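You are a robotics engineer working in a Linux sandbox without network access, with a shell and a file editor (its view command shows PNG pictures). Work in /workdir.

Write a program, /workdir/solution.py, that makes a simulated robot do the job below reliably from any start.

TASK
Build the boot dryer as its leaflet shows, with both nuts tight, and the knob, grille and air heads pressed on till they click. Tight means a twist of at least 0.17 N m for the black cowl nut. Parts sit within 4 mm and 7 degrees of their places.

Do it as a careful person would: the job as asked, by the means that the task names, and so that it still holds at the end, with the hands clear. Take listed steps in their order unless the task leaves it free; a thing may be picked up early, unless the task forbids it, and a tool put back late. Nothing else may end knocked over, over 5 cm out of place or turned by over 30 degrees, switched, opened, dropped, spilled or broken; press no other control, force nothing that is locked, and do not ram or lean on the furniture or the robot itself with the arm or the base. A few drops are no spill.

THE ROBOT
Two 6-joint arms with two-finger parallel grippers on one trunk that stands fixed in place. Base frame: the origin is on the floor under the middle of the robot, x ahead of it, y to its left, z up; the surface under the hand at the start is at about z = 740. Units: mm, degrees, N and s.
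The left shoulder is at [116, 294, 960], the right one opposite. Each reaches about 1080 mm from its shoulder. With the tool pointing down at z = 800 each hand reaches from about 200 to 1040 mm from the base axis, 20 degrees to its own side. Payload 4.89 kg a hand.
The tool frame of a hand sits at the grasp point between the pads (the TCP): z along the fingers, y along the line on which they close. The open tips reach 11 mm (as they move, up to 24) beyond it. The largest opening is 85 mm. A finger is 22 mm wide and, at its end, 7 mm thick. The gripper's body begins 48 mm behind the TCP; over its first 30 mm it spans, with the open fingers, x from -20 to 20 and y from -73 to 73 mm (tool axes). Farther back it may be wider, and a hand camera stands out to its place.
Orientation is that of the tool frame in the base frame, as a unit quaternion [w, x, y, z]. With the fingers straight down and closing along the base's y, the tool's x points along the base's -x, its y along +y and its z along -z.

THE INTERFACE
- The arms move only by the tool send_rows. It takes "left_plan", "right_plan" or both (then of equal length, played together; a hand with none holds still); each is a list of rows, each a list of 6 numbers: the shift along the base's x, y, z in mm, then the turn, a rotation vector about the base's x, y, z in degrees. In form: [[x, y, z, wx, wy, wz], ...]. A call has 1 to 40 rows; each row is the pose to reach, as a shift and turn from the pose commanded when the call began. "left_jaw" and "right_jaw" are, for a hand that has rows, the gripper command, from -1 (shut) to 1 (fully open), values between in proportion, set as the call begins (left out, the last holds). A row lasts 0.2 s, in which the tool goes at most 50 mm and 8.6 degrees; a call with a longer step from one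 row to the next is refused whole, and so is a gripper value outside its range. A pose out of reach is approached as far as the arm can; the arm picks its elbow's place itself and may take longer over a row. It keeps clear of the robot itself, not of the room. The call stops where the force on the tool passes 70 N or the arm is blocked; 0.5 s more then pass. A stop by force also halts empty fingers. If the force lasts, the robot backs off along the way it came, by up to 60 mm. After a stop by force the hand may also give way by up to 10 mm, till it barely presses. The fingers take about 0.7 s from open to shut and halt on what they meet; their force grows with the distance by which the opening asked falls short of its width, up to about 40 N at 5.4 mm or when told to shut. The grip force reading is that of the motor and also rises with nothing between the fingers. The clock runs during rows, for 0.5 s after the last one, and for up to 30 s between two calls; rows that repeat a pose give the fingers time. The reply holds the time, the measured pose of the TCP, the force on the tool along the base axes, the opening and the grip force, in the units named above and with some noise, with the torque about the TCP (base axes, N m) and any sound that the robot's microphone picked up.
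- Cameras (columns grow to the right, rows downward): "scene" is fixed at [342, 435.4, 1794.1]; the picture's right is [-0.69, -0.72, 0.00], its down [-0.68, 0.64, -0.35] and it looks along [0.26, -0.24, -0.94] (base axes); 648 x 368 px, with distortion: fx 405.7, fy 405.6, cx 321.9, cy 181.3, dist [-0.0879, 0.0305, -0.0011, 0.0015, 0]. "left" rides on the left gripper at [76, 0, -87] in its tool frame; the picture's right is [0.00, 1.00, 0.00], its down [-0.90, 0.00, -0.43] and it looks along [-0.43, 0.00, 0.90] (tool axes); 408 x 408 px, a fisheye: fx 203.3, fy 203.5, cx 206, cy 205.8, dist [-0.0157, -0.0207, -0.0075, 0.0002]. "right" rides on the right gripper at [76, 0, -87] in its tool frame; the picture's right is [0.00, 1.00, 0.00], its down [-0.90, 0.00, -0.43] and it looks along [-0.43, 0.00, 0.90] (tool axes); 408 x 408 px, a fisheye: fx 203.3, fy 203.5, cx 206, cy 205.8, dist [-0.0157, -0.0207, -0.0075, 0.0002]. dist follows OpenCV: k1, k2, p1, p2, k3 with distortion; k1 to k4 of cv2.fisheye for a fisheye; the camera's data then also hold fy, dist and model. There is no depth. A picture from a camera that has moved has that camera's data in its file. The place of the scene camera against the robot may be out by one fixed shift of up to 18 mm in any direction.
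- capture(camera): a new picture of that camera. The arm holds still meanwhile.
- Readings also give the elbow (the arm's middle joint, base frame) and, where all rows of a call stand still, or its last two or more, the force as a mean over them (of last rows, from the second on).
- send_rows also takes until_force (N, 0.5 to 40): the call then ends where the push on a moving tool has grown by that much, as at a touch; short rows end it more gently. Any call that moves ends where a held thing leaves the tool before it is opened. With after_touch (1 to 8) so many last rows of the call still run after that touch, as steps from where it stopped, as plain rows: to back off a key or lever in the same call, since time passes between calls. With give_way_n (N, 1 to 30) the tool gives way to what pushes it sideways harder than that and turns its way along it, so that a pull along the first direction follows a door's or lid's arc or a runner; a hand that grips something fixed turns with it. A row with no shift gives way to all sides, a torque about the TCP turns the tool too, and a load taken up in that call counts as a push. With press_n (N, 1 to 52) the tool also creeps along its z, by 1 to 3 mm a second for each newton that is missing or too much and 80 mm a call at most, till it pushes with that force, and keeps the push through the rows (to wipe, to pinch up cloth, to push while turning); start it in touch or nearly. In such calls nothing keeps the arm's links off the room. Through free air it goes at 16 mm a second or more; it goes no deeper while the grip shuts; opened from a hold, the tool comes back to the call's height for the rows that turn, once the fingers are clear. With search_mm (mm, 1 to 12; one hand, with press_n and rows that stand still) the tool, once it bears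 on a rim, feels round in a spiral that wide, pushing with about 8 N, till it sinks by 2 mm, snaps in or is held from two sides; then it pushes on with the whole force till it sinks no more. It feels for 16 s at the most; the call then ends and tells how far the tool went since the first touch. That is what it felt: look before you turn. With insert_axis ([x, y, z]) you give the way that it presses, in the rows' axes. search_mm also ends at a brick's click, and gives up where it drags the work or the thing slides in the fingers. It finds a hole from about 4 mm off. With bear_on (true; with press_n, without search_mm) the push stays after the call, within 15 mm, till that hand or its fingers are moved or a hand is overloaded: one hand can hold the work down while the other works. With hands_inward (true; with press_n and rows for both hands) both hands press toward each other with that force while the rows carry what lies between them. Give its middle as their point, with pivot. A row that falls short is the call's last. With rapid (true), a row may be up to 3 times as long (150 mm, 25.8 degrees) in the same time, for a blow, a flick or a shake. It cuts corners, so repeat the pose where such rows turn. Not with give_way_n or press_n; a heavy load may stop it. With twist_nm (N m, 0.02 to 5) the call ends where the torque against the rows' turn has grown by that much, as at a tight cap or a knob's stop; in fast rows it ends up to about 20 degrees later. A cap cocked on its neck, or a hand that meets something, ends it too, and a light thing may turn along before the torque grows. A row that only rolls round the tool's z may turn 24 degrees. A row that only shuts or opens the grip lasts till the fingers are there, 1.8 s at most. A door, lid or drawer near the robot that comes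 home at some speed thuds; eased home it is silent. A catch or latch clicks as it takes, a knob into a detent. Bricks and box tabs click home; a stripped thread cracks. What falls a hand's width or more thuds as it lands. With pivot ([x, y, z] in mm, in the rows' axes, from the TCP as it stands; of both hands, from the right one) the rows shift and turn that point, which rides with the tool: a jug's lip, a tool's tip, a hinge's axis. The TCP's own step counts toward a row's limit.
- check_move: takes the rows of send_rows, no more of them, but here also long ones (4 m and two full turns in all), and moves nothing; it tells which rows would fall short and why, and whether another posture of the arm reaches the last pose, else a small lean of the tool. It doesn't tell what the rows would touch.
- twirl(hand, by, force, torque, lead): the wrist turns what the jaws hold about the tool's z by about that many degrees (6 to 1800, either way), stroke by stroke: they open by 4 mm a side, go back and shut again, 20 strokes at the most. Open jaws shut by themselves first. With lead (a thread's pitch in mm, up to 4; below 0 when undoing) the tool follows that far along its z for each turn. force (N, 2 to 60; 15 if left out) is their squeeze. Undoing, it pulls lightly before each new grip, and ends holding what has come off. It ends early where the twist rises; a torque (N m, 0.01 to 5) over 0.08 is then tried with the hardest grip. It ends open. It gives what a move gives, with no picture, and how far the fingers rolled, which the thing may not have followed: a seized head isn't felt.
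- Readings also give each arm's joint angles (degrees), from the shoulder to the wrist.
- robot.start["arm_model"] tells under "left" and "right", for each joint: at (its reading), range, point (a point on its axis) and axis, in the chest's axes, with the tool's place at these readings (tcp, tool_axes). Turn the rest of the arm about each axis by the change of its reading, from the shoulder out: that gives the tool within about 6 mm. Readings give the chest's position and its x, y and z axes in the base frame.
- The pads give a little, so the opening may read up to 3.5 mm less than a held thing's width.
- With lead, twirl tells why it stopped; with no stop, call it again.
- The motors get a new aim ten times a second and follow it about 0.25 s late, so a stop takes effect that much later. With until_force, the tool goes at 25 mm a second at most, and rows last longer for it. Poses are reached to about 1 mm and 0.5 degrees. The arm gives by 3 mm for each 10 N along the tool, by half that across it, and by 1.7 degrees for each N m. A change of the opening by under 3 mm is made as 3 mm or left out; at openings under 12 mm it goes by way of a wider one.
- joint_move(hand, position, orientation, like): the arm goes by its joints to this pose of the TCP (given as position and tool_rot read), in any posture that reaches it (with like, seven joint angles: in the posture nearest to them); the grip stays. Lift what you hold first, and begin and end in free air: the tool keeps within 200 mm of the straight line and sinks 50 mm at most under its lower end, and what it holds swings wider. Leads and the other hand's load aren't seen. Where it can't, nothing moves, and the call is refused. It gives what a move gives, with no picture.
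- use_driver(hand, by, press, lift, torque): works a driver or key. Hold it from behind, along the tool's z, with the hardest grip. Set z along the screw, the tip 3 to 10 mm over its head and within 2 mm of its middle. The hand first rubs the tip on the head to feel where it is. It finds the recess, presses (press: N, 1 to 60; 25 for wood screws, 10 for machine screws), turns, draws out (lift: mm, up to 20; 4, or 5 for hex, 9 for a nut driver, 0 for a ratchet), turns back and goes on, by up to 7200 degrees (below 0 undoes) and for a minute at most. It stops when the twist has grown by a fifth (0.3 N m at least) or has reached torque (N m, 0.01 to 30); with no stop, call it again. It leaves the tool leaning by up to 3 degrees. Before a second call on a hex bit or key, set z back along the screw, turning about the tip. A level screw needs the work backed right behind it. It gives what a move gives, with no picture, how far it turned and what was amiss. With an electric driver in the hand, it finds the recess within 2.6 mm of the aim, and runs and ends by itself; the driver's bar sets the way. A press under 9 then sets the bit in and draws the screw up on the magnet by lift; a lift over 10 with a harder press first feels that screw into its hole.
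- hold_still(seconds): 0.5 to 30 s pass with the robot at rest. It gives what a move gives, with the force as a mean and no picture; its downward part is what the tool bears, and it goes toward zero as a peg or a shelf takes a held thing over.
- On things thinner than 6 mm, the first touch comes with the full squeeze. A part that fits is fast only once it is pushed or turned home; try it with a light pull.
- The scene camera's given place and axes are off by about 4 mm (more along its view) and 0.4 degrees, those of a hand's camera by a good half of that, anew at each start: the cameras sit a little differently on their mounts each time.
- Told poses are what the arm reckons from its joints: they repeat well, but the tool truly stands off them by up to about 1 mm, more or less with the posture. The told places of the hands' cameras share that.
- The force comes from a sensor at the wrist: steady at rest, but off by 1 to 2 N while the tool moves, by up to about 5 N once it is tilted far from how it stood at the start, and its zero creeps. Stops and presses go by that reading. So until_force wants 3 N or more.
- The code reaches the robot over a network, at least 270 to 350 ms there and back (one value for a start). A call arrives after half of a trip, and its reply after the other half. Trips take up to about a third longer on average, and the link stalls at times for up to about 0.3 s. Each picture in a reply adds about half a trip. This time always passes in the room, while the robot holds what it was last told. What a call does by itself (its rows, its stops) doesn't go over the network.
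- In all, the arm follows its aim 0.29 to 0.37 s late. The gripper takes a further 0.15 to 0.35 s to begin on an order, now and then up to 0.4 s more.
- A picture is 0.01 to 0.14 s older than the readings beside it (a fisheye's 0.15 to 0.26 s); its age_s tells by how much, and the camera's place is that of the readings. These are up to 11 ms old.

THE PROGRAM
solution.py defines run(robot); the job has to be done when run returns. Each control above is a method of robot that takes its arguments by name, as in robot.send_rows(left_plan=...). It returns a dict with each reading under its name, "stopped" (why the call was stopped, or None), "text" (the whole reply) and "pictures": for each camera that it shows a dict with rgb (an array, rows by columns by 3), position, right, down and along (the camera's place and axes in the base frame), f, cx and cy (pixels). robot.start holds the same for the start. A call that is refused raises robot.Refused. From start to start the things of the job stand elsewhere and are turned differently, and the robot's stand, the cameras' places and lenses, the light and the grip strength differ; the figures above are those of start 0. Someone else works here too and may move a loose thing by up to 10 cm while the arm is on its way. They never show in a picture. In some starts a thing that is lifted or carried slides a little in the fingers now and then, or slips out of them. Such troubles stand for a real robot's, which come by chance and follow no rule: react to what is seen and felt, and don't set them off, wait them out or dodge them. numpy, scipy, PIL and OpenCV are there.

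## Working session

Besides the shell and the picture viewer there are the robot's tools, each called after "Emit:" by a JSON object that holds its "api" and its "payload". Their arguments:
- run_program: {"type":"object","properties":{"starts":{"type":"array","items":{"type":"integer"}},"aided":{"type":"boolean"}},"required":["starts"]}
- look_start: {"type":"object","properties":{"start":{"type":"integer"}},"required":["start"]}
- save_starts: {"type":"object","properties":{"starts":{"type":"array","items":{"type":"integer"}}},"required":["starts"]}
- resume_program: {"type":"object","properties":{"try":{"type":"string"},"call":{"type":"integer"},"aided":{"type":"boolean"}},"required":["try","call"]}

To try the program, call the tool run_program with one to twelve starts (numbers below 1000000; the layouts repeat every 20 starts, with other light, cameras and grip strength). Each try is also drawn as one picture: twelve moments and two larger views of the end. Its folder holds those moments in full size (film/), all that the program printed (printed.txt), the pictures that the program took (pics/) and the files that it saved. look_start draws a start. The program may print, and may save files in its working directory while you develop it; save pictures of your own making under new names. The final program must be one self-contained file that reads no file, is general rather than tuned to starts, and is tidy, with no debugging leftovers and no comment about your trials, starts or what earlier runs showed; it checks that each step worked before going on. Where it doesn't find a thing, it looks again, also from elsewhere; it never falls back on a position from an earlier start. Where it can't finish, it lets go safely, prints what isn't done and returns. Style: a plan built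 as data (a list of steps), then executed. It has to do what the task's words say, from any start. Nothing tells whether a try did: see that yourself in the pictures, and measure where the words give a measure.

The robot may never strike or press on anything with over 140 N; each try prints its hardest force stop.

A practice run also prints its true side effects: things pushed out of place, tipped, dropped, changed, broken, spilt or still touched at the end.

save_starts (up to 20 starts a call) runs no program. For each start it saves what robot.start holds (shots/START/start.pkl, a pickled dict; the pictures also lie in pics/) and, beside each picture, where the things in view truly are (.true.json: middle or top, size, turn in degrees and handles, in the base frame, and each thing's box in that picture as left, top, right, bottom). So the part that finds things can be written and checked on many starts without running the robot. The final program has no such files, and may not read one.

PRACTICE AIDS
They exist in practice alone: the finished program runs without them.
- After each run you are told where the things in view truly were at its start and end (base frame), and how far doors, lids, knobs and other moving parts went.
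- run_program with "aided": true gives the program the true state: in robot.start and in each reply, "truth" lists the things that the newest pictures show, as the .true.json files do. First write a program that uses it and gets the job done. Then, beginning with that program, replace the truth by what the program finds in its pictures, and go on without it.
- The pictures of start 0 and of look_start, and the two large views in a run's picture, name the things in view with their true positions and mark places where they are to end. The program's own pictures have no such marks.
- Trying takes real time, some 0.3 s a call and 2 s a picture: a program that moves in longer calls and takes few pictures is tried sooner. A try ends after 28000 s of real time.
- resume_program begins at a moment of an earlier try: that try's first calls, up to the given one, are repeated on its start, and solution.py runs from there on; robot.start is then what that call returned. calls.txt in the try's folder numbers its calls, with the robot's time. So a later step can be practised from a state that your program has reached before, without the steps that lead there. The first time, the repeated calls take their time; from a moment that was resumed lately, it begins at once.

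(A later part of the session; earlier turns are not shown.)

```bash
cd /workdir && cat src/20_arm.py src/30_view.py
```

```text
# ------------------------------------------------------------------ the robot

def tip_reach(gap):
    """How far the finger tips reach beyond the TCP at this opening."""
    return math.sqrt(57.15 ** 2 - (gap / 2 - 4.9) ** 2) - 33.2


@lru_cache(maxsize=None)
def hand_balls(gap):
    """The gripper with its camera as balls in the tool frame."""
    half, tip = gap / 2, tip_reach(gap)
    balls = [[0, 0, -100, 43], [0, 0, -140, 41], [0, 0, -180, 41], [81, 0, -101, 20], [55, 0, -116, 11]]
    balls += [[-45, y, z, 18] for y in (-8, 8) for z in (-97, -113)]
    balls += [[0, y, -70, 21] for y in (-15, 0, 15)]
    knee = np.array([np.interp(gap, (0, 40, 85), v) for v in ((55, 61, 62), (-66, -76, -89))])
    for s in (-1, 1):
        for x in (-10, 0, 10):
            balls += [[x, s * (half + y), tip - 1, 1] for y in (1, 6)]
            balls += chain((0.7 * x, s * (half + 9.5), tip - 10), (0.7 * x, s * (half + 9.5), tip - 40), 4.5, 5)
        for x in (-7, 7):
            balls += chain((x, s * (half + 12), tip - 44), (x, s * (half + 26), tip - 49), 7.5, 3)
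            balls += chain((0.6 * x, s * (half + 26), tip - 54), (0.6 * x, s * knee[0], knee[1]), 8, 6)
            balls += chain((1.8 * x, s * (half + 8), tip - 48), (1.8 * x, s * 14, -77), 8, 5)
        balls += chain((0, s * knee[0], knee[1]), (0, s * 35, -84), 11, 3)
    return np.array(balls, float)


def hand_solids(frame, gap):
    """The fingers and the palm as far as they block the hand camera's view."""
    half, tip = gap / 2, tip_reach(gap)
    return [Solid(frame, (-14, half - 2, -40), (14, half + 16, tip + 3)),
            Solid(frame, (-14, -half - 16, -40), (14, 2 - half, tip + 3)),
            Solid(frame, (-22, half - 2, -200), (22, 80, tip - 35)),
            Solid(frame, (-22, -80, -200), (22, 2 - half, tip - 35)),
            Solid(frame, (-24, -80, -200), (24, 80, -46))]


class Trouble(Exception):
    """A step did not go as planned."""


class Arm:
    """One arm: its readings, its kinematics and its moves."""

    def __init__(self, robot, side):
        self.robot, self.side = robot, side
        start = robot.start
        model = start["arm_model"][side]
        chest = Frame(np.array(start["chest position"], float), np.array(start["chest axes"], float).T)
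        self.joints = [i for i, axis in enumerate(model["axis"]) if np.linalg.norm(axis) > 0.5]
        self.zero = np.array(model["at"], float)[self.joints]
        self.limits = np.array(model["range"], float)[self.joints].T
        self.pivots = chest.out(np.array(model["point"])[self.joints])
        self.shafts = unit(np.array(model["axis"], float)[self.joints]) @ chest.axes.T
        self.tool = chest @ Frame(np.array(model["tcp"], float), np.array(model["tool_axes"], float).T)
        self.mount = np.zeros(6)
        self.zero_yaw = pose_of(self.tool.origin, self.tool.axes, 0.0)[3]
        self.heard = ""
        self.note(start)
        self.home = self.pose.copy()

    def note(self, reply):
        w, x, y, z = reply[self.side + "_tool_rot"]
        matrix = Rotation.from_quat([x, y, z, w]).as_matrix()
        self.angles = np.array(reply[self.side + "_joint angles"], float)[self.joints]
        turned = (self.angles - self.zero)[[0, 5]] @ self.shafts[[0, 5], 2]
        self.pose = pose_of(reply[self.side + "_position"], matrix, self.zero_yaw + turned)
        self.gap = reply[self.side + "_finger_gap"]
        self.force = np.array(reply[self.side + "_wrist_force"], float)
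        self.moment = np.array(reply[self.side + "_moment"], float)
        self.stopped = reply["stopped"]
        self.heard += str(reply.get("heard", ""))
        self.reply = reply

    def forward(self, angles):
        """The tool's frame, and each joint's pivot and shaft, at these joint angles."""
        link, pivots, shafts = Frame(np.zeros(3)), [], []
        for pivot, shaft, angle in zip(self.pivots, self.shafts, angles - self.zero):
            pivots.append(link.out(pivot))
            shafts.append(link.axes @ shaft)
            turn = rot(shaft * angle)
            link = link @ Frame(pivot - turn @ pivot, turn)
        return link @ self.tool, np.array(pivots), np.array(shafts)

    def solve(self, p, angles=None):
        """The joint angles for a pose, a little inside their ranges; None if there are none."""
        goal = tool_frame(p)
        if angles is None:
            a, b = (v[:2] - self.pivots[0, :2] for v in (self.tool.origin, goal.origin))
            swing = wrap(math.degrees(math.atan2(b[1], b[0]) - math.atan2(a[1], a[0])))
            angles = self.zero.copy()
            angles[0] += swing * self.shafts[0, 2]
            angles[5] += (p[3] - self.zero_yaw - swing) * self.shafts[5, 2]
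        low, high = self.limits[0] + (3, 3, 10, 3, 3, 3), self.limits[1] - 3
        for _ in range(25):
            angles = np.clip(angles, low, high)
            tool, pivots, shafts = self.forward(angles)
            error = np.r_[goal.origin - tool.origin, 200 * cv2.Rodrigues(goal.axes @ tool.axes.T)[0].ravel()]
            if np.linalg.norm(error) < 1:
                return angles
            rates = np.r_[np.cross(shafts, tool.origin - pivots).T, 200 * shafts.T]
            step = np.degrees(np.linalg.solve(rates.T @ rates + 100 * np.eye(6), rates.T @ error))
            angles = angles + step * min(1, 25 / np.abs(step).max())
        return None

    def link_balls(self, angles):
        """Elbow, forearm and wrist as balls."""
        tool, pivots, _ = self.forward(angles)
        elbow, wrist, knuckle = pivots[2:5]
        outward = unit(wrist - knuckle)
        hub = tool.out([0, 0, -242])
        return np.array(chain(elbow, elbow - 130 * outward, 60, 3) + chain(elbow, wrist, 42, 8)
                        + chain(wrist + 20 * outward, knuckle, 42, 4) + chain(knuckle, hub, 44, 3)
                        + chain(tool.out([0, 0, -262]), tool.out([0, 0, -215]), 44, 2))

    def rows(self, poses):
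        back = attitude(self.pose).T
        rows, last = [], np.zeros(3)
        for p in poses:
            turn = rotvec(attitude(p) @ back)
            other = turn - 360 * unit(turn)
            last = other if np.linalg.norm(other - last) < np.linalg.norm(turn - last) else turn
            rows.append([float(v) for v in (*(p[:3] - self.pose[:3]), *last)])
        return rows

    def reaches(self, *waypoints):
        """Asks the robot whether it can go this way without meeting itself or its limits."""
        poses = []
        for a, b in zip((self.pose, *waypoints), waypoints):
            poses += between(a, b, 200, 45)
        reply = self.robot.check_move(**{self.side + "_plan": self.rows(poses)})
        return "would fall short" not in reply["text"]

    def move(self, *waypoints, gap=None, step=42.0, settle=1, **options):
        """Goes through the waypoints in straight lines; tells whether it got to the last."""
        poses = []
        for a, b in zip((self.pose, *waypoints), waypoints):
            poses += between(a, b, step, 7.5) + [b]
        poses = poses[:-1] + poses[-1:] * settle
        if gap is not None:
            options[self.side + "_jaw"] = float(np.clip(gap / 42.5 - 1, -1, 1))
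        while poses:
            batch, poses = poses[:36], poses[36:]
            rows = self.rows(batch + batch[-1:] * bool(poses))
            self.note(self.robot.send_rows(**{self.side + "_plan": rows}, **options))
            miss = self.pose - batch[-1]
            if self.stopped or np.linalg.norm(miss[:3]) > 6 or np.linalg.norm(miss[3:]) > 4:
                return False
            if poses and np.linalg.norm(miss[:3]) > 1:
                poses = between(self.pose, poses[0], step, 7.5) + poses[1:]
        return True

    def grip(self, gap):
        """Opens or shuts the fingers on the spot."""
        self.note(self.robot.send_rows(**{self.side + "_plan": [[0.0] * 6],
                                          self.side + "_jaw": float(np.clip(gap / 42.5 - 1, -1, 1))}))

    def lower(self, z, force, step=2.0):
        """Goes straight down to this height; tells whether a push of that force ended it."""
        self.move(at_height(self.pose, z), step=step, until_force=force)
        return bool(self.stopped)


# ------------------------------------------------------------------ pictures

class View:
    """One picture of a hand camera, scaled so that the table is white (1, 1, 1)."""

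    def __init__(self, picture, arm):
        self.arm, self.gap = arm, arm.gap
        self.tool = tool_frame(arm.pose)
        u, _, vt = np.linalg.svd(np.array([picture[k] for k in ("right", "down", "along")], float).T)
        self.told = Frame(np.array(picture["position"], float), u @ vt)
        self.focus = np.array([picture["f"], picture["fy"]], float)
        self.middle = np.array([picture["cx"], picture["cy"]], float)
        self.dist = np.array(picture["dist"], float)
        self.blinds = hand_solids(self.tool, arm.gap)
        rgb = np.asarray(picture["rgb"], np.float32)
        self.size = np.array(rgb.shape[1::-1])
        least = rgb.min(2)
        low, high = np.percentile(least[least > 8], (75, 95))
        self.rgb = rgb / np.median(rgb[(least >= low) & (least <= high)], 0)
        self.maps = {}

    def camera(self, mount=None):
        mount = self.arm.mount if mount is None else mount
        return self.told @ Frame(mount[:3], rot(mount[3:]))

    @property
    def eye(self):
        return self.told.out(self.arm.mount[:3])

    def project(self, points, mount=None):
        q = self.camera(mount).into(points)
        r = np.hypot(q[..., 0], q[..., 1]) + 1e-9
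        angle = np.minimum(np.arctan2(r, q[..., 2]), 1.3)
        a2, k = angle * angle, self.dist
        bent = angle * (1 + a2 * (k[0] + a2 * (k[1] + a2 * (k[2] + a2 * k[3]))))
        return q[..., :2] * (bent / r)[..., None] * self.focus + self.middle

    def shows(self, points, pixels, blinds=()):
        """Which points are in the picture and hidden neither by the hand nor by the given solids."""
        seen = np.linalg.norm(pixels - self.middle, axis=-1) < self.size.max() / 2 - 9
        for solid in (*self.blinds, *blinds):
            seen &= ~solid.hides(self.eye, points)
        return seen

    def map(self, name):
        if name not in self.maps:
            self.maps[name] = np.ascontiguousarray(MAPS[name](self), np.float32)
        return self.maps[name]

    def sample(self, name, pixels):
        image = self.map(name)
        flat = pixels.reshape(-1, 2).astype(np.float32)
        rows = np.pad(flat, ((0, 1024 - len(flat) % 1024), (0, 0))).reshape(-1, 1024, 2)
        values = cv2.remap(image, rows, None, cv2.INTER_LINEAR, borderMode=cv2.BORDER_REPLICATE)
        return values.reshape(-1, *image.shape[2:])[:len(flat)].reshape(pixels.shape[:-1] + image.shape[2:])


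def blur(image, sigma):
    return cv2.GaussianBlur(image, (0, 0), sigma)


def ramp(x, zero, one):
    return np.clip((x - zero) / (one - zero), 0, 1)


MAPS = {
    "smooth": lambda v: blur(v.rgb, 0.7),
    "light": lambda v: v.map("smooth").mean(2),
    "dark": lambda v: ramp(v.map("light"), 0.68, 0.42),
}


def mosaic(views, name, xs, ys, z, unseen=0.0, blinds=()):
    """The mean of a map over all views, on a level grid."""
    points = np.stack(np.meshgrid(xs, ys, [z], indexing="ij"), -1)[:, :, 0]
    total, weight = np.full(points.shape[:2], 1e-3 * unseen), np.full(points.shape[:2], 1e-3)
    for view in views:
        pixels = view.project(points)
        w = view.shows(points, pixels, blinds) * (300 / np.linalg.norm(points - view.eye, axis=-1)) ** 2
        total += w * view.sample(name, pixels)
        weight += w
    return total / weight


def find_pattern(views, dark, light, xs, ys, yaws):
    """Where on the table a pattern of dark and light points fits best: its frame and contrast."""
    cell = xs[1] - xs[0]
    points = np.r_[dark, light]
    weights = np.r_[np.full(len(dark), 1 / len(dark)), np.full(len(light), -1 / len(light))]
    rim = int(np.hypot(points[:, 0], points[:, 1]).max() / cell) + 2
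    wide = [a[0] + cell * np.arange(-rim, len(a) + rim) for a in (xs, ys)]
    layers = {z: mosaic(views, "dark", *wide, TABLE + z, 0.5) for z in set(points[:, 2])}
    best = (None, -1.0)
    for yaw in yaws:
        score = np.zeros((len(xs), len(ys)))
        cells = np.round((points @ spin(yaw).T)[:, :2] / cell).astype(int) + rim
        for (i, j), z, weight in zip(cells, points[:, 2], weights):
            score += weight * layers[z][i:i + len(xs), j:j + len(ys)]
        i, j = np.unravel_index(score.argmax(), score.shape)
        if score[i, j] > best[1]:
            best = (standing(xs[i], ys[j], TABLE, yaw), score[i, j])
    return best


def grid(xs, ys, z):
    return np.array([(x, y, z) for x in xs for y in ys], float)


def border(x, y, z, count):
    xs, ys = np.linspace(-x, x, count), np.linspace(-y, y, 2 * count)
    return np.r_[grid((-x, x), ys, z), grid(xs, (-y, y), z)]
```

```bash
cd /workdir && cat dev/dbg.py dev/e7.py dev/cam.py dev/ba.py dev/e6.py
```

```text
import pickle
SK=('joint angles','elbow','chest','allow a turn','tool_rot')
def tell(a,tag):
    o='right' if a.side=='left' else 'left'
    print(tag,'|',' | '.join(l.replace(a.side+'_','')[:70] for l in a.reply['text'].split('\n') if not l.startswith(o) and not any(k in l for k in SK)),flush=True)
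def snap(a,name):
    r=a.robot.capture(camera=a.side); pickle.dump({'side':a.side,'pic':r['pictures'][a.side],'read':{k:v for k,v in a.reply.items() if k!='pictures'},'truth':r.get('truth')},open(name+'.pkl','wb')); return View(r['pictures'][a.side],a)
def coarse_base(views):
    return find_pattern(views,np.r_[border(70,135,55,6),grid((-20,20),np.linspace(-100,100,6),55)],border(92,157,55,8),np.arange(300,900,4.),np.arange(-300,600,4.),range(-30,31,3))
def run(robot):
    a=Arm(robot,'left'); b=Arm(robot,'right')
    views=[View(robot.start['pictures'][x.side],x) for x in (a,b)]
    base,sc=coarse_base(views); print(base.origin,base.yaw,sc)
    P=lambda x,y,z,yaw,t:pose(base.out([x,y,z]),yaw,t)
    k=0
    def look(arm,p):
        nonlocal k
        if arm.solve(p) is None: print('unsolved',k,p.round())
        elif not arm.reaches(p): print('unreach',k,p.round())
        else:
            ok=arm.move(p,settle=2); snap(arm,f's{k}')
            if not ok: tell(arm,'short')
        k+=1
    look(b,P(-70,-300,270,0,0)); look(b,P(80,-300,270,0,-20))
    b.move(pose([380,-600,1080]))
    for p in ((-70,220,270,0,0),(80,220,270,0,-20),(80,0,270,0,-20),(80,-180,270,0,-20),(-70,-200,270,0,0),(-70,0,270,0,0),(0,-60,210,-90,0),(10,0,200,0,0),(0,60,210,90,0)):
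        look(a,P(*p))
    out=''
    for r in (200,230,260,290,320):
      for y,t in ((0,0),(90,0),(-90,0),(0,15),(0,30)):
        if base.origin[0]<500 and base.origin[1]>280:
          for ang in (-20,25):
            p=pose([60+r*math.cos(math.radians(ang)),420+r*math.sin(math.radians(ang)),770],y,t); q=a.solve(p)
            print(r,ang,y,t,None if q is None else q.round(),a.reaches(at_height(p,950),p))
import numpy as np, cv2
class Cam:
    def __init__(s,p):
        s.pos=np.array(p['position'],float); s.R=np.array([p['right'],p['down'],p['along']],float)
        u,_,vt=np.linalg.svd(s.R); s.R=u@vt
        s.fx=p['f']; s.fy=p.get('fy',p['f']); s.cx=p['cx']; s.cy=p['cy']; s.d=np.array(p.get('dist',[0]*5),float); s.model=p.get('model'); s.rgb=p.get('rgb')
        s.K=np.array([[s.fx,0,s.cx],[0,s.fy,s.cy],[0,0,1.]])
    def proj(s,P):
        P=np.asarray(P,float); q=(P-s.pos)@s.R.T
        x,y,z=q[...,0],q[...,1],q[...,2]
        if s.model=='fisheye':
            r=np.hypot(x,y)+1e-9; t=np.arctan2(r,z); t2=t*t; k=s.d
            td=t*(1+t2*(k[0]+t2*(k[1]+t2*(k[2]+t2*k[3]))))
            return np.stack([s.fx*td*x/r+s.cx,s.fy*td*y/r+s.cy],-1)
        x=x/z;y=y/z;r2=x*x+y*y;k1,k2,p1,p2,k3=s.d
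        g=1+r2*(k1+r2*(k2+r2*k3))
        return np.stack([s.fx*(x*g+2*p1*x*y+p2*(r2+2*x*x))+s.cx,s.fy*(y*g+p1*(r2+2*y*y)+2*p2*x*y)+s.cy],-1)
    def ray(s,uv):
        uv=np.asarray(uv,float); sh=uv.shape
        if s.model=='fisheye':
            x=(uv[...,0]-s.cx)/s.fx;y=(uv[...,1]-s.cy)/s.fy; td=np.hypot(x,y)+1e-12; t=td.copy(); k=s.d
            for _ in range(12):
                t2=t*t; t=td/(1+t2*(k[0]+t2*(k[1]+t2*(k[2]+t2*k[3]))))
            d=np.stack([np.sin(t)*x/td,np.sin(t)*y/td,np.cos(t)],-1)
        else:
            n=cv2.undistortPoints(uv.reshape(-1,1,2),s.K,s.d).reshape(sh)
            d=np.concatenate([n,np.ones(sh[:-1]+(1,))],-1); d/=np.linalg.norm(d,axis=-1,keepdims=True)
        return d@s.R
    def onz(s,uv,z):
        d=s.ray(uv); return s.pos+d*((z-s.pos[2])/d[...,2])[...,None]
import pickle,json
def load(path):
    if path.endswith('.pkl'):
        d=pickle.load(open(path,'rb')); c=Cam(d['pic']); c.read=d['read']; c.truth=d.get('truth'); return c
    p=json.load(open(path[:-4]+'.json')); p['rgb']=cv2.imread(path)[:,:,::-1].copy(); return Cam(p)
def ortho(c,cen,half,res,ax=None,gain=1.,gamma=1.):
    """plane view; default horizontal plane, x up, y left"""
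    u,v=ax if ax is not None else (np.array([0,-1.,0]),np.array([-1.,0,0]))
    hx,hy=half if hasattr(half,'__len__') else (half,half)
    a=np.arange(-hx,hx,res); b=np.arange(-hy,hy,res)
    P=np.array(cen,float)+a[None,:,None]*u+b[:,None,None]*v
    m=c.proj(P).astype(np.float32)
    im=cv2.remap(c.rgb,m[...,0],m[...,1],cv2.INTER_CUBIC)
    return np.clip(255*(im*gain/255.)**gamma,0,255).astype(np.uint8)[:,:,::-1].copy()
def facing(c,cen,half,res,**k):
    d=np.array(cen)-c.pos; d/=np.linalg.norm(d); u=np.cross(d,[0,0,1.]); u/=np.linalg.norm(u); v=np.cross(d,u)
    return ortho(c,cen,half,res,(u,v),**k)
def tile(ims,n,path):
    h=max(i.shape[0] for i in ims); w=max(i.shape[1] for i in ims)
    out=np.zeros((h*((len(ims)+n-1)//n),w*n,3),np.uint8)
    for k,i in enumerate(ims): out[k//n*h:k//n*h+i.shape[0],k%n*w:k%n*w+i.shape[1]]=i
    cv2.imwrite(path,out)
"""development bundle adjustment of named dimensions against picture edges"""
from cam import *
from mv import *
import copy
from scipy.ndimage import map_coordinates
def circle(c,r,n=40):
    a=np.linspace(0,2*np.pi,n,endpoint=False); u=np.stack([np.cos(a),np.sin(a),0*a],1)
    return np.array(c)+r*u, u
def line(p,q,nrm,n=30):
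    t=np.linspace(0,1,n)[:,None]; return np.array(p)*(1-t)+np.array(q)*t, np.tile(np.array(nrm,float),(n,1))
def corrected(c,v,h):
    d=copy.copy(c); g=lambda k:v.get(h+k,0.)
    d.pos=c.pos+np.array([g('x'),g('y'),g('z')])@c.R
    d.R=Rot.from_rotvec([g('a'),g('b'),g('c')],degrees=True).as_matrix()@c.R
    d.fx=c.fx*(1+g('f')/100); d.fy=c.fy*(1+g('f')/100); d.cx=c.cx+g('u'); d.cy=c.cy+g('v')
    if hasattr(c,'id'): d.pos=d.pos+[v.get(f'{c.id}{k}',0.) for k in 'XYZ']
    return d
def hidden(c,P,h):
    R=qmat(c.read[h+'_tool_rot']); t=np.array(c.read[h+'_position']); g=c.read[h+'_finger_gap']/2
    tip=11+np.sqrt(57.15**2-(g-4.9)**2)-43
    o=(c.pos-t)@R; d=(P-c.pos)@R; out=np.zeros(len(P),bool)
    for lo,hi in (([-14,g-3,-30],[14,g+12,tip+3]),([-14,-g-12,-30],[14,-g+3,tip+3]),([-22,-80,-200],[22,80,tip-34])):
        a=(np.array(lo)-o)/d; b=(np.array(hi)-o)/d
        n=np.minimum(a,b).max(1); f=np.maximum(a,b).min(1); out|=(n<f)&(n<1)&(f>0)
    return out
def search(img,uv,nv,pol,reach):
    s=np.arange(-reach-1,reach+1.01,.25); q=uv[:,None]+s[None,:,None]*nv[:,None]
    pr=map_coordinates(img,[q[...,1],q[...,0]],order=3,prefilter=False,mode='nearest')
    g=(pr[:,4:]-pr[:,:-4])*pol[:,None]; s=s[2:-2]
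    k=np.clip(g[:,1:-1].argmax(1)+1,1,len(s)-2); i=np.arange(len(k)); a,b,c=g[i,k-1],g[i,k],g[i,k+1]
    ok=(b>=a)&(b>=c); off=.25*.5*(a-c)/np.minimum(a-2*b+c,-1e-9)
    return s[k]+np.clip(off,-.25,.25),np.where(ok,b,0)
def adjust(views,model,v,free,prior={},reaches=(5,4,3,2,1.5,1.5),minG=2.,show=True):
    for reach in reaches:
        obs=[]
        for c,h in views:
            d=corrected(c,v,h); curves=model(v,d); P=np.concatenate([x[1] for x in curves]); T=np.concatenate([x[2] for x in curves])
            pol=np.concatenate([np.full(len(x[1]),x[3]) for x in curves]); vis=np.concatenate([x[4] for x in curves]); nm=np.concatenate([[x[0]]*len(x[1]) for x in curves])
            ch=np.concatenate([[x[5] if len(x)>5 else 'gray']*len(x[1]) for x in curves])
            uv=d.proj(P); tv=d.proj(P+T*.1)-uv; nv=np.stack([tv[:,1],-tv[:,0]],1); nv/=np.linalg.norm(nv,axis=1,keepdims=True)+1e-12
            N=np.cross(T,[0,0,1.]); vert=np.linalg.norm(N,axis=1)<.1
            N[vert]=np.cross(P-d.pos,T)[vert]/100
            nv*=np.sign(((d.proj(P+N*.1)-uv)*nv).sum(1))[:,None]
            f=c.rgb.astype(float); ims={'gray':f.mean(2),'red':f[...,0]-f[...,2],'blue':f[...,2]-f[...,0],'R':f[...,0],'B':f[...,2]}
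            s=np.zeros(len(P)); g=s.copy()
            for k in set(ch): m=ch==k; s[m],g[m]=search(ims[k],uv[m],nv[m],pol[m],reach)
            ok=vis&(g>minG)&~hidden(c,P,h)&(np.hypot(uv[:,0]-206,uv[:,1]-206)<195)&(uv.min(1)>6)&(uv.max(1)<401)
            obs.append((uv+s[:,None]*nv,nv,ok,nm))
        def res(v):
            out=[]
            for (c,h),(e,nv,ok,nm) in zip(views,obs):
                d=corrected(c,v,h); P=np.concatenate([x[1] for x in model(v,d)])
                out.append(((d.proj(P)-e)*nv).sum(1)[ok])
            return np.concatenate(out)
        r=res(v); J=np.stack([(res({**v,k:v.get(k,0.)+.01})-r)/.01 for k in free],1)
        pw=np.array([.3/prior.get(k,1e3) for k in free])**2; x0=np.array([v.get(k,0.) if k in prior else 0 for k in free]); x=np.zeros(len(free))
        for _ in range(8):
            w=1/(1+((r+J@x)/(.2*reach))**2); H=J.T@(J*w[:,None])+np.diag(pw); x=-np.linalg.solve(H,J.T@(w*r)+pw*x0)
        v={**v,**{k:v.get(k,0.)+x[i] for i,k in enumerate(free)}}
    r=r+J@x; sd=np.sqrt(np.diag(np.linalg.inv(H)))*.3; nm=np.concatenate([o[3][o[2]] for o in obs])
    if show:
        print('n',len(r),'mad',np.median(abs(r)).round(3),{str(k):(int((nm==k).sum()),float(np.median(abs(r[nm==k])).round(2))) for k in sorted(set(nm))})
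        print(', '.join(f'{k}={v[k]:.2f}({s:.2f})' for k,s in zip(free,sd)))
    return v
def ring(name,c,r,pol,vis=None,n=40,ch='gray'):
    P,u=circle(c,r,n); T=np.cross([0,0,1.],u)
    return (name,P,T,pol,np.ones(n,bool) if vis is None else vis(P,u),ch)
def sides(name,cam,c,r,z0,z1,pol,n=8,ch='gray'):
    d=cam.pos[:2]-np.array(c[:2]); L=np.linalg.norm(d); a=np.arctan2(d[1],d[0]); b=np.arccos(min(r/L,.999)); out=[]
    for s in (1,-1):
        p=np.array(c[:2])+r*np.array([np.cos(a+s*b),np.sin(a+s*b)]); P,T=line([*p,z0],[*p,z1],[0,0,s],n)
        N=np.cross(P-cam.pos,T); T=T*np.sign((N[:,:2]@(p-c[:2])))[:,None]
        out.append((name,P,T,pol,np.full(n,L>.35*(cam.pos[2]-z1)),ch))
    return out
import pickle
SK=('joint angles','elbow','chest','allow a turn','tool_rot')
def tell(a,tag):
    o='right' if a.side=='left' else 'left'
    print(tag,'|',' | '.join(l.replace(a.side+'_','')[:70] for l in a.reply['text'].split('\n') if not l.startswith(o) and not any(k in l for k in SK)),flush=True)
def snap(a,name):
    r=a.robot.capture(camera=a.side); pickle.dump({'pic':r['pictures'][a.side],'read':{k:v for k,v in a.reply.items() if k!='pictures'},'truth':r.get('truth')},open(name+'.pkl','wb')); return r
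def truth(r,name): print('   TRUTH',[(t['centre'],t['yaw'],t['tilt'],t['foot_top_z']) for t in r.get('truth',[]) if t['name']==name])
def gpose(xy,dia,tip,yaw,t,z0=740):
    p=pose([*xy,z0+tip+8*math.cos(math.radians(t))+11*abs(math.sin(math.radians(t)))],yaw,t)
    p[:3]-=(tip_reach(dia)-8)*attitude(p)[:,2]; return p
def pick(a,xy,dia,tip,yaw,t,name,safe):
    p=gpose(xy,dia,tip,yaw,t); print(name,'wall',607-(lambda b:(b[:,1]+b[:,3]).max())(a.link_balls(a.solve(p))))
    a.move(at_height(a.pose,safe),at_height(p,safe),raised(p,60),gap=dia+14); snap(a,name+'_pre')
    a.lower(p[2],5,5); a.grip(0); tell(a,name+' grip'); a.move(raised(p,40)); snap(a,name+'_held')
def put(a,xy,z,dia,tip,yaw,t,name,tn,safe,depth,forces):
    p=gpose(xy,dia,tip,yaw,t,z)
    a.move(at_height(a.pose,safe),at_height(p,safe),p); a.move(p); snap(a,name+'_over'); off=p[2]-z
    for f in forces:
        a.lower(p[2]-depth,f,1.5); tell(a,f'{name} F{f} foot {a.pose[2]-off:.1f}')
    snap(a,name+'_in'); a.grip(dia+12); a.move(raised(a.pose,50)); truth(snap(a,name+'_done'),tn)
def run(robot):
    a=Arm(robot,'left'); b=Arm(robot,'right'); b.move(pose([350,-600,1100]))
    S=lambda i:(718.7,149.2+(i-1.5)*73.8)
    pick(a,(817,467),41,8,140,-22,'filter',960)
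    put(a,(634.4,185.2),838,41,8,0,-22,'filter','dust filter',960,30,[4])
    pick(a,(430,-93),58,5,-80,0,'grille',960)
    put(a,(634.4,185.2),845,58,5,-90,0,'grille','fan grille',960,35,[5,15,28])
    pick(a,(912,379),20,30,60,0,'cart',960)
    put(a,S(3),832,20,30,0,0,'cart','cedar cartridge',960,45,[4])
    pick(a,(769,351),30,62,-30,0,'tube',960)
    put(a,S(3),850,30,62,-90,0,'tube','short air tube',990,60,[4,12])
    pick(a,(515,182),39,8,-50,0,'head',960)
    put(a,S(3),910,39,8,-90,0,'head','air head',980,50,[5,15,28])
```

```bash
cd /workdir && cat src/[0-3]0*.py dev/dbg.py dev/e7.py > solution.py && python -c "import solution"
```

```text
(no output)
```

Emit:
{"api": "run_program", "payload": {"starts": [0,1,2,3,4,5], "aided": true}}

```text
start 0: the program ran to its end; ended at 44 s after 34 calls; force stops 0; side effects: none; picture: runs/009_start0/film.png
truly, at the start (base frame, mm): fan wheel middle [469.0, 29.0, 747.0], turned -73.0 degrees; fan cowl middle [539.0, 391.0, 757.0], turned 4.0 degrees; dust filter middle [817.0, 467.0, 748.0], turned 79.0 degrees; cedar cartridge middle [499.0, 510.0, 761.0], turned 33.0 degrees; long air tube middle [746.0, 476.0, 810.0], turned -175.0 degrees; cedar cartridge middle [851.0, -211.0, 761.0], turned -33.0 degrees; long air tube middle [506.0, -123.0, 810.0], turned -129.0 degrees; cedar cartridge middle [912.0, 379.0, 761.0], turned 115.0 degrees; short air tube middle [769.0, 351.0, 785.0], turned 112.0 degrees; cedar cartridge middle [730.0, -111.0, 761.0], turned -101.0 degrees; short air tube middle [654.0, -64.0, 785.0], turned 167.0 degrees; fan grille middle [430.0, -93.0, 749.0], turned -112.0 degrees; heat knob middle [504.0, 249.0, 749.0], turned 53.0 degrees; black cowl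 nut middle [486.0, 117.0, 747.0], turned 89.0 degrees; black cowl nut middle [734.0, -46.0, 747.0], turned 54.0 degrees; air head middle [515.0, 182.0, 762.0], turned -162.0 degrees
truly, at the end (base frame, mm): fan wheel middle [469.0, 29.0, 747.0], turned -73.0 degrees; fan cowl middle [539.0, 391.0, 757.0], turned 4.0 degrees; dust filter middle [817.0, 467.0, 748.0], turned 79.0 degrees; cedar cartridge middle [499.0, 510.0, 761.0], turned 33.0 degrees; long air tube middle [746.0, 476.0, 810.0], turned -175.0 degrees; cedar cartridge middle [851.0, -211.0, 761.0], turned -33.0 degrees; long air tube middle [506.0, -123.0, 810.0], turned -129.0 degrees; cedar cartridge middle [912.0, 379.0, 761.0], turned 115.0 degrees; short air tube middle [769.0, 351.0, 785.0], turned 112.0 degrees; cedar cartridge middle [730.0, -111.0, 761.0], turned -101.0 degrees; short air tube middle [654.0, -64.0, 785.0], turned 167.0 degrees; fan grille middle [430.0, -93.0, 749.0], turned -112.0 degrees; heat knob middle [504.0, 249.0, 749.0], turned 53.0 degrees; black cowl nut middle [486.0, 117.0, 747.0], turned 89.0 degrees; black cowl nut middle [734.0, -46.0, 747.0], turned 54.0 degrees; air head middle [515.0, 182.0, 762.0], turned -162.0 degrees
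[652. 148. 740.] 6.000000000000001 0.5855884817402497

start 1: the program ran to its end; ended at 45 s after 34 calls; force stops 0; side effects: none; picture: runs/009_start1/film.png
truly, at the start (base frame, mm): fan wheel middle [455.0, 28.0, 747.0], turned -11.0 degrees; fan cowl middle [524.0, 84.0, 757.0], turned -91.0 degrees; dust filter middle [539.0, 295.0, 748.0], turned -68.0 degrees; cedar cartridge middle [880.0, 426.0, 761.0], turned -121.0 degrees; long air tube middle [722.0, 467.0, 810.0], turned 29.0 degrees; cedar cartridge middle [776.0, -119.0, 761.0], turned 78.0 degrees; long air tube middle [686.0, -81.0, 810.0], turned -170.0 degrees; cedar cartridge middle [566.0, 410.0, 761.0], turned 50.0 degrees; short air tube middle [723.0, 354.0, 785.0], turned -18.0 degrees; cedar cartridge middle [835.0, -90.0, 761.0], turned -147.0 degrees; short air tube middle [640.0, -154.0, 785.0], turned 55.0 degrees; fan grille middle [544.0, -91.0, 749.0], turned -149.0 degrees; heat knob middle [457.0, 107.0, 749.0], turned -170.0 degrees; black cowl nut middle [470.0, 475.0, 747.0], turned 140.0 degrees; black cowl nut middle [579.0, -195.0, 747.0], turned 128.0 degrees; air head middle [507.0, 413.0, 762.0], turned -55.0 degrees
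truly, at the end (base frame, mm): fan wheel middle [455.0, 28.0, 747.0], turned -11.0 degrees; fan cowl middle [524.0, 84.0, 757.0], turned -91.0 degrees; dust filter middle [539.0, 295.0, 748.0], turned -68.0 degrees; long air tube middle [722.0, 467.0, 810.0], turned 29.0 degrees; cedar cartridge middle [776.0, -119.0, 761.0], turned 78.0 degrees; long air tube middle [686.0, -81.0, 810.0], turned -170.0 degrees; cedar cartridge middle [566.0, 410.0, 761.0], turned 50.0 degrees; short air tube middle [723.0, 354.0, 785.0], turned -18.0 degrees; cedar cartridge middle [835.0, -90.0, 761.0], turned -147.0 degrees; short air tube middle [640.0, -154.0, 785.0], turned 55.0 degrees; fan grille middle [544.0, -91.0, 749.0], turned -149.0 degrees; heat knob middle [457.0, 107.0, 749.0], turned -170.0 degrees; black cowl nut middle [470.0, 475.0, 747.0], turned 140.0 degrees; black cowl nut middle [579.0, -195.0, 747.0], turned 128.0 degrees; air head middle [507.0, 413.0, 762.0], turned -55.0 degrees; air head middle [486.0, -189.0, 762.0], turned -120.0 degrees
[652. 144. 740.] 3.0000000000000004 0.5417790488721497

start 2: the program ran to its end; ended at 42 s after 34 calls; force stops 0; side effects: none; picture: runs/009_start2/film.png
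truly, at the start (base frame, mm): fan wheel middle [718.0, -208.0, 747.0], turned -62.0 degrees; fan cowl middle [442.0, 149.0, 757.0], turned -91.0 degrees; dust filter middle [369.0, 207.0, 748.0], turned -25.0 degrees; cedar cartridge middle [768.0, 387.0, 761.0], turned -134.0 degrees; long air tube middle [476.0, 520.0, 810.0], turned 124.0 degrees; cedar cartridge middle [634.0, -68.0, 761.0], turned -166.0 degrees; long air tube middle [712.0, -132.0, 810.0], turned 169.0 degrees; cedar cartridge middle [344.0, 300.0, 761.0], turned -171.0 degrees; short air tube middle [605.0, 355.0, 785.0], turned -63.0 degrees; cedar cartridge middle [524.0, -52.0, 761.0], turned 144.0 degrees; short air tube middle [597.0, -122.0, 785.0], turned -106.0 degrees; fan grille middle [400.0, -164.0, 749.0], turned 54.0 degrees; heat knob middle [664.0, 352.0, 749.0], turned 77.0 degrees; black cowl nut middle [430.0, 305.0, 747.0], turned 147.0 degrees; black cowl nut middle [342.0, -14.0, 747.0], turned 138.0 degrees; air head middle [344.0, 487.0, 762.0], turned 67.0 degrees
truly, at the end (base frame, mm): fan wheel middle [718.0, -208.0, 747.0], turned -62.0 degrees; fan cowl middle [442.0, 149.0, 757.0], turned -91.0 degrees; dust filter middle [369.0, 207.0, 748.0], turned -25.0 degrees; cedar cartridge middle [768.0, 387.0, 761.0], turned -134.0 degrees; long air tube middle [476.0, 520.0, 810.0], turned 124.0 degrees; cedar cartridge middle [634.0, -68.0, 761.0], turned -166.0 degrees; long air tube middle [712.0, -132.0, 810.0], turned 169.0 degrees; cedar cartridge middle [344.0, 300.0, 761.0], turned -171.0 degrees; short air tube middle [605.0, 355.0, 785.0], turned -63.0 degrees; cedar cartridge middle [524.0, -52.0, 761.0], turned 144.0 degrees; short air tube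 middle [597.0, -122.0, 785.0], turned -106.0 degrees; fan grille middle [400.0, -164.0, 749.0], turned 54.0 degrees; heat knob middle [664.0, 352.0, 749.0], turned 77.0 degrees; black cowl nut middle [430.0, 305.0, 747.0], turned 147.0 degrees; black cowl nut middle [342.0, -14.0, 747.0], turned 138.0 degrees; air head middle [401.0, 16.0, 762.0], turned -29.0 degrees
[572. 156. 740.] 3.0000000000000004 0.7837605811875593

start 3: the program ran to its end; ended at 60 s after 84 calls; force stops 0; side effects: none; picture: runs/009_start3/film.png
truly, at the start (base frame, mm): fan wheel middle [322.0, 313.0, 747.0], turned 33.0 degrees; fan cowl middle [247.0, 514.0, 757.0], turned -91.0 degrees; dust filter middle [297.0, 647.0, 748.0], turned 31.0 degrees; cedar cartridge middle [322.0, 476.0, 761.0], turned -54.0 degrees; long air tube middle [593.0, 324.0, 810.0], turned 105.0 degrees; cedar cartridge middle [296.0, 42.0, 761.0], turned -21.0 degrees; long air tube middle [355.0, 73.0, 810.0], turned 13.0 degrees; cedar cartridge middle [595.0, 625.0, 761.0], turned 146.0 degrees; short air tube middle [618.0, 671.0, 785.0], turned 88.0 degrees; cedar cartridge middle [487.0, -14.0, 761.0], turned -8.0 degrees; short air tube middle [670.0, 64.0, 785.0], turned 89.0 degrees; fan grille middle [456.0, 53.0, 749.0], turned -96.0 degrees; heat knob middle [394.0, 578.0, 749.0], turned -124.0 degrees; black cowl nut middle [310.0, 381.0, 747.0], turned -50.0 degrees; black cowl nut middle [374.0, -57.0, 747.0], turned -36.0 degrees; air head middle [490.0, 624.0, 762.0], turned 56.0 degrees
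truly, at the end (base frame, mm): fan wheel middle [322.0, 313.0, 747.0], turned 33.0 degrees; fan cowl middle [247.0, 514.0, 757.0], turned -91.0 degrees; dust filter middle [297.0, 647.0, 748.0], turned 31.0 degrees; cedar cartridge middle [322.0, 476.0, 761.0], turned -54.0 degrees; long air tube middle [593.0, 324.0, 810.0], turned 105.0 degrees; cedar cartridge middle [296.0, 42.0, 761.0], turned -21.0 degrees; long air tube middle [355.0, 73.0, 810.0], turned 13.0 degrees; cedar cartridge middle [595.0, 625.0, 761.0], turned 146.0 degrees; short air tube middle [618.0, 671.0, 785.0], turned 88.0 degrees; cedar cartridge middle [487.0, -14.0, 761.0], turned -8.0 degrees; short air tube middle [670.0, 64.0, 785.0], turned 89.0 degrees; fan grille middle [456.0, 53.0, 749.0], turned -96.0 degrees; heat knob middle [394.0, 578.0, 749.0], turned -124.0 degrees; black cowl nut middle [310.0, 381.0, 747.0], turned -50.0 degrees; black cowl nut middle [374.0, -57.0, 747.0], turned -36.0 degrees; air head middle [490.0, 624.0, 762.0], turned 56.0 degrees
[468. 292. 740.] 0.0 0.6602497699598203
200 -20 0 0 None False
200 25 0 0 None False
200 -20 90 0 None False
200 25 90 0 None False
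200 -20 -90 0 None False
200 25 -90 0 None False
200 -20 0 15 [-16.  -6. 160. 140.  94. -15.] False
200 25 0 15 None False
200 -20 0 30 [-13.   4. 150. 125.  96. -11.] True
200 25 0 30 [-41.   6. 152. 134. 109. -37.] True
230 -20 0 0 None False
230 25 0 0 None False
230 -20 90 0 None False
230 25 90 0 None False
230 -20 -90 0 None False
230 25 -90 0 None False
230 -20 0 15 [-12.  -1. 156. 140.  93. -11.] True
230 25 0 15 [-47.   1. 157. 148. 101. -46.] True
230 -20 0 30 [-10.   8. 146. 124.  95.  -8.] True
230 25 0 30 [-39.   9. 147. 132. 109. -35.] True
260 -20 0 0 None False
260 25 0 0 None False
260 -20 90 0 None False
260 25 90 0 None False
260 -20 -90 0 None False
260 25 -90 0 None False
260 -20 0 15 [ -9.   4. 151. 140.  92.  -8.] True
260 25 0 15 [-45.   5. 152. 146. 101. -44.] True
260 -20 0 30 [ -7.  11. 141. 123.  94.  -6.] True
260 25 0 30 [-38.  12. 142. 130. 108. -34.] True
290 -20 0 0 [ -8.   4. 157. 162.  90.  -8.] True
290 25 0 0 [-53.   4. 157. 162.  90. -53.] True
290 -20 90 0 [ -8.   4. 157. 162.  90.  82.] True
290 25 90 0 [-53.   4. 157. 162.  90.  37.] True
290 -20 -90 0 [ -8.   4. 157. 162.  90. -98.] True
290 25 -90 0 [ -53.    4.  157.  162.   90. -143.] True
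290 -20 0 15 [ -6.   7. 147. 139.  92.  -6.] True
290 25 0 15 [-43.   8. 147. 145. 100. -42.] True
290 -20 0 30 [ -5.  14. 136. 121.  93.  -4.] True
290 25 0 30 [-37.  15. 138. 128. 108. -33.] True
320 -20 0 0 [ -5.   8. 152. 160.  90.  -5.] True
320 25 0 0 [-50.   8. 152. 160.  90. -50.] True
320 -20 90 0 [ -5.   8. 152. 160.  90.  85.] True
320 25 90 0 [-50.   8. 152. 160.  90.  40.] True
320 -20 -90 0 [ -5.   8. 152. 160.  90. -95.] True
320 25 -90 0 [ -50.    8.  152.  160.   90. -140.] True
320 -20 0 15 [ -4.  11. 142. 138.  91.  -4.] True
320 25 0 15 [-42.  12. 143. 143. 100. -41.] True
320 -20 0 30 [ -3.  17. 132. 119.  92.  -3.] True
320 25 0 30 [-36.  18. 133. 126. 107. -32.] True

start 4: the program ran to its end; ended at 43 s after 34 calls; force stops 0; side effects: none; picture: runs/009_start4/film.png
truly, at the start (base frame, mm): fan wheel middle [486.0, 11.0, 747.0], turned -169.0 degrees; fan cowl middle [392.0, 231.0, 757.0], turned 89.0 degrees; dust filter middle [639.0, 528.0, 748.0], turned -155.0 degrees; cedar cartridge middle [487.0, 232.0, 761.0], turned -132.0 degrees; long air tube middle [696.0, 393.0, 810.0], turned 151.0 degrees; cedar cartridge middle [739.0, -23.0, 761.0], turned 110.0 degrees; long air tube middle [500.0, -125.0, 810.0], turned -88.0 degrees; cedar cartridge middle [463.0, 303.0, 761.0], turned -35.0 degrees; short air tube middle [494.0, 531.0, 785.0], turned -164.0 degrees; cedar cartridge middle [552.0, -108.0, 761.0], turned 74.0 degrees; short air tube middle [444.0, -86.0, 785.0], turned 32.0 degrees; fan grille middle [671.0, -135.0, 749.0], turned -105.0 degrees; heat knob middle [414.0, 26.0, 749.0], turned 135.0 degrees; black cowl nut middle [608.0, 425.0, 747.0], turned -62.0 degrees; black cowl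 nut middle [694.0, -56.0, 747.0], turned -73.0 degrees; air head middle [555.0, 374.0, 762.0], turned 91.0 degrees
truly, at the end (base frame, mm): fan wheel middle [486.0, 11.0, 747.0], turned -169.0 degrees; fan cowl middle [392.0, 231.0, 757.0], turned 89.0 degrees; dust filter middle [639.0, 528.0, 748.0], turned -155.0 degrees; cedar cartridge middle [487.0, 232.0, 761.0], turned -132.0 degrees; long air tube middle [696.0, 393.0, 810.0], turned 151.0 degrees; cedar cartridge middle [739.0, -23.0, 761.0], turned 110.0 degrees; long air tube middle [500.0, -125.0, 810.0], turned -88.0 degrees; cedar cartridge middle [463.0, 303.0, 761.0], turned -35.0 degrees; short air tube middle [494.0, 531.0, 785.0], turned -164.0 degrees; cedar cartridge middle [552.0, -108.0, 761.0], turned 74.0 degrees; short air tube middle [444.0, -86.0, 785.0], turned 32.0 degrees; fan grille middle [671.0, -135.0, 749.0], turned -105.0 degrees; heat knob middle [414.0, 26.0, 749.0], turned 135.0 degrees; black cowl nut middle [608.0, 425.0, 747.0], turned -62.0 degrees; black cowl nut middle [694.0, -56.0, 747.0], turned -73.0 degrees; air head middle [555.0, 374.0, 762.0], turned 91.0 degrees
[620. 156. 740.] 3.0000000000000004 0.6921503226002703

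start 5: the program ran to its end; ended at 44 s after 34 calls; force stops 0; side effects: none; picture: runs/009_start5/film.png
truly, at the start (base frame, mm): fan wheel middle [320.0, -5.0, 747.0], turned 161.0 degrees; fan cowl middle [293.0, 162.0, 757.0], turned -60.0 degrees; dust filter middle [393.0, 31.0, 748.0], turned 49.0 degrees; cedar cartridge middle [395.0, 156.0, 761.0], turned 111.0 degrees; long air tube middle [621.0, 328.0, 810.0], turned 103.0 degrees; cedar cartridge middle [401.0, -49.0, 761.0], turned 16.0 degrees; long air tube middle [673.0, -202.0, 810.0], turned 77.0 degrees; cedar cartridge middle [510.0, 407.0, 761.0], turned -160.0 degrees; short air tube middle [415.0, 455.0, 785.0], turned -115.0 degrees; cedar cartridge middle [391.0, 110.0, 761.0], turned 133.0 degrees; short air tube middle [440.0, -182.0, 785.0], turned 144.0 degrees; fan grille middle [330.0, -109.0, 749.0], turned -94.0 degrees; heat knob middle [402.0, 377.0, 749.0], turned 179.0 degrees; black cowl nut middle [519.0, 448.0, 747.0], turned -91.0 degrees; black cowl nut middle [531.0, -114.0, 747.0], turned 148.0 degrees; air head middle [654.0, 433.0, 762.0], turned 60.0 degrees
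truly, at the end (base frame, mm): fan wheel middle [320.0, -5.0, 747.0], turned 161.0 degrees; fan cowl middle [293.0, 162.0, 757.0], turned -60.0 degrees; dust filter middle [393.0, 31.0, 748.0], turned 49.0 degrees; cedar cartridge middle [395.0, 156.0, 761.0], turned 111.0 degrees; long air tube middle [621.0, 328.0, 810.0], turned 103.0 degrees; cedar cartridge middle [401.0, -49.0, 761.0], turned 16.0 degrees; long air tube middle [673.0, -202.0, 810.0], turned 77.0 degrees; cedar cartridge middle [510.0, 407.0, 761.0], turned -160.0 degrees; short air tube middle [415.0, 455.0, 785.0], turned -115.0 degrees; cedar cartridge middle [391.0, 110.0, 761.0], turned 133.0 degrees; short air tube middle [440.0, -182.0, 785.0], turned 144.0 degrees; fan grille middle [330.0, -109.0, 749.0], turned -94.0 degrees; heat knob middle [402.0, 377.0, 749.0], turned 179.0 degrees; black cowl nut middle [519.0, 448.0, 747.0], turned -91.0 degrees; black cowl nut middle [531.0, -114.0, 747.0], turned 148.0 degrees; air head middle [654.0, 433.0, 762.0], turned 60.0 degrees
[520. 152. 740.] 3.0000000000000004 0.7409305503825951
```

```bash
cd /workdir && ls -la --time-style=full-iso runs/009_start*/s0.pkl runs/009_start*/s10.pkl runs/009_start*/printed.txt; sed -i '/^    out=/,$d' dev/e7.py; cat src/[0-3]0*.py dev/dbg.py dev/e7.py > solution.py; tail -5 solution.py
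```

```text
-rw-r--r-- 1 agent agent     54 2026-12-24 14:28:11.416163218 +0000 runs/009_start0/printed.txt
-rw-r--r-- 1 agent agent 506173 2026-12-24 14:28:13.674388277 +0000 runs/009_start0/s0.pkl
-rw-r--r-- 1 agent agent 506182 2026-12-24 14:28:40.495721841 +0000 runs/009_start0/s10.pkl
-rw-r--r-- 1 agent agent     55 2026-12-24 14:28:39.808164416 +0000 runs/009_start1/printed.txt
-rw-r--r-- 1 agent agent 506170 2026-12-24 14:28:41.810919752 +0000 runs/009_start1/s0.pkl
-rw-r--r-- 1 agent agent 506172 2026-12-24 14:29:07.375140767 +0000 runs/009_start1/s10.pkl
-rw-r--r-- 1 agent agent     55 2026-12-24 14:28:11.528163223 +0000 runs/009_start2/printed.txt
-rw-r--r-- 1 agent agent 506174 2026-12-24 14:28:13.645013366 +0000 runs/009_start2/s0.pkl
-rw-r--r-- 1 agent agent 506180 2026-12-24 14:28:39.363669421 +0000 runs/009_start2/s10.pkl
-rw-r--r-- 1 agent agent   2034 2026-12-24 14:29:19.224166078 +0000 runs/009_start3/printed.txt
-rw-r--r-- 1 agent agent 506166 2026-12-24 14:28:41.957267566 +0000 runs/009_start3/s0.pkl
-rw-r--r-- 1 agent agent 506181 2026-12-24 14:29:07.554667635 +0000 runs/009_start3/s10.pkl
-rw-r--r-- 1 agent agent     55 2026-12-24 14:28:12.072163246 +0000 runs/009_start4/printed.txt
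-rw-r--r-- 1 agent agent 506173 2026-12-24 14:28:14.048052854 +0000 runs/009_start4/s0.pkl
-rw-r--r-- 1 agent agent 506177 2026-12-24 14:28:39.445252160 +0000 runs/009_start4/s10.pkl
-rw-r--r-- 1 agent agent     55 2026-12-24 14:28:13.220163294 +0000 runs/009_start5/printed.txt
-rw-r--r-- 1 agent agent 506174 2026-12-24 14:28:15.257862089 +0000 runs/009_start5/s0.pkl
-rw-r--r-- 1 agent agent 506179 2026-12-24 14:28:41.955427605 +0000 runs/009_start5/s10.pkl
        k+=1
    look(b,P(-70,-300,270,0,0)); look(b,P(80,-300,270,0,-20))
    b.move(pose([380,-600,1080]))
    for p in ((-70,220,270,0,0),(80,220,270,0,-20),(80,0,270,0,-20),(80,-180,270,0,-20),(-70,-200,270,0,0),(-70,0,270,0,0),(0,-60,210,-90,0),(10,0,200,0,0),(0,60,210,90,0)):
        look(a,P(*p))
```

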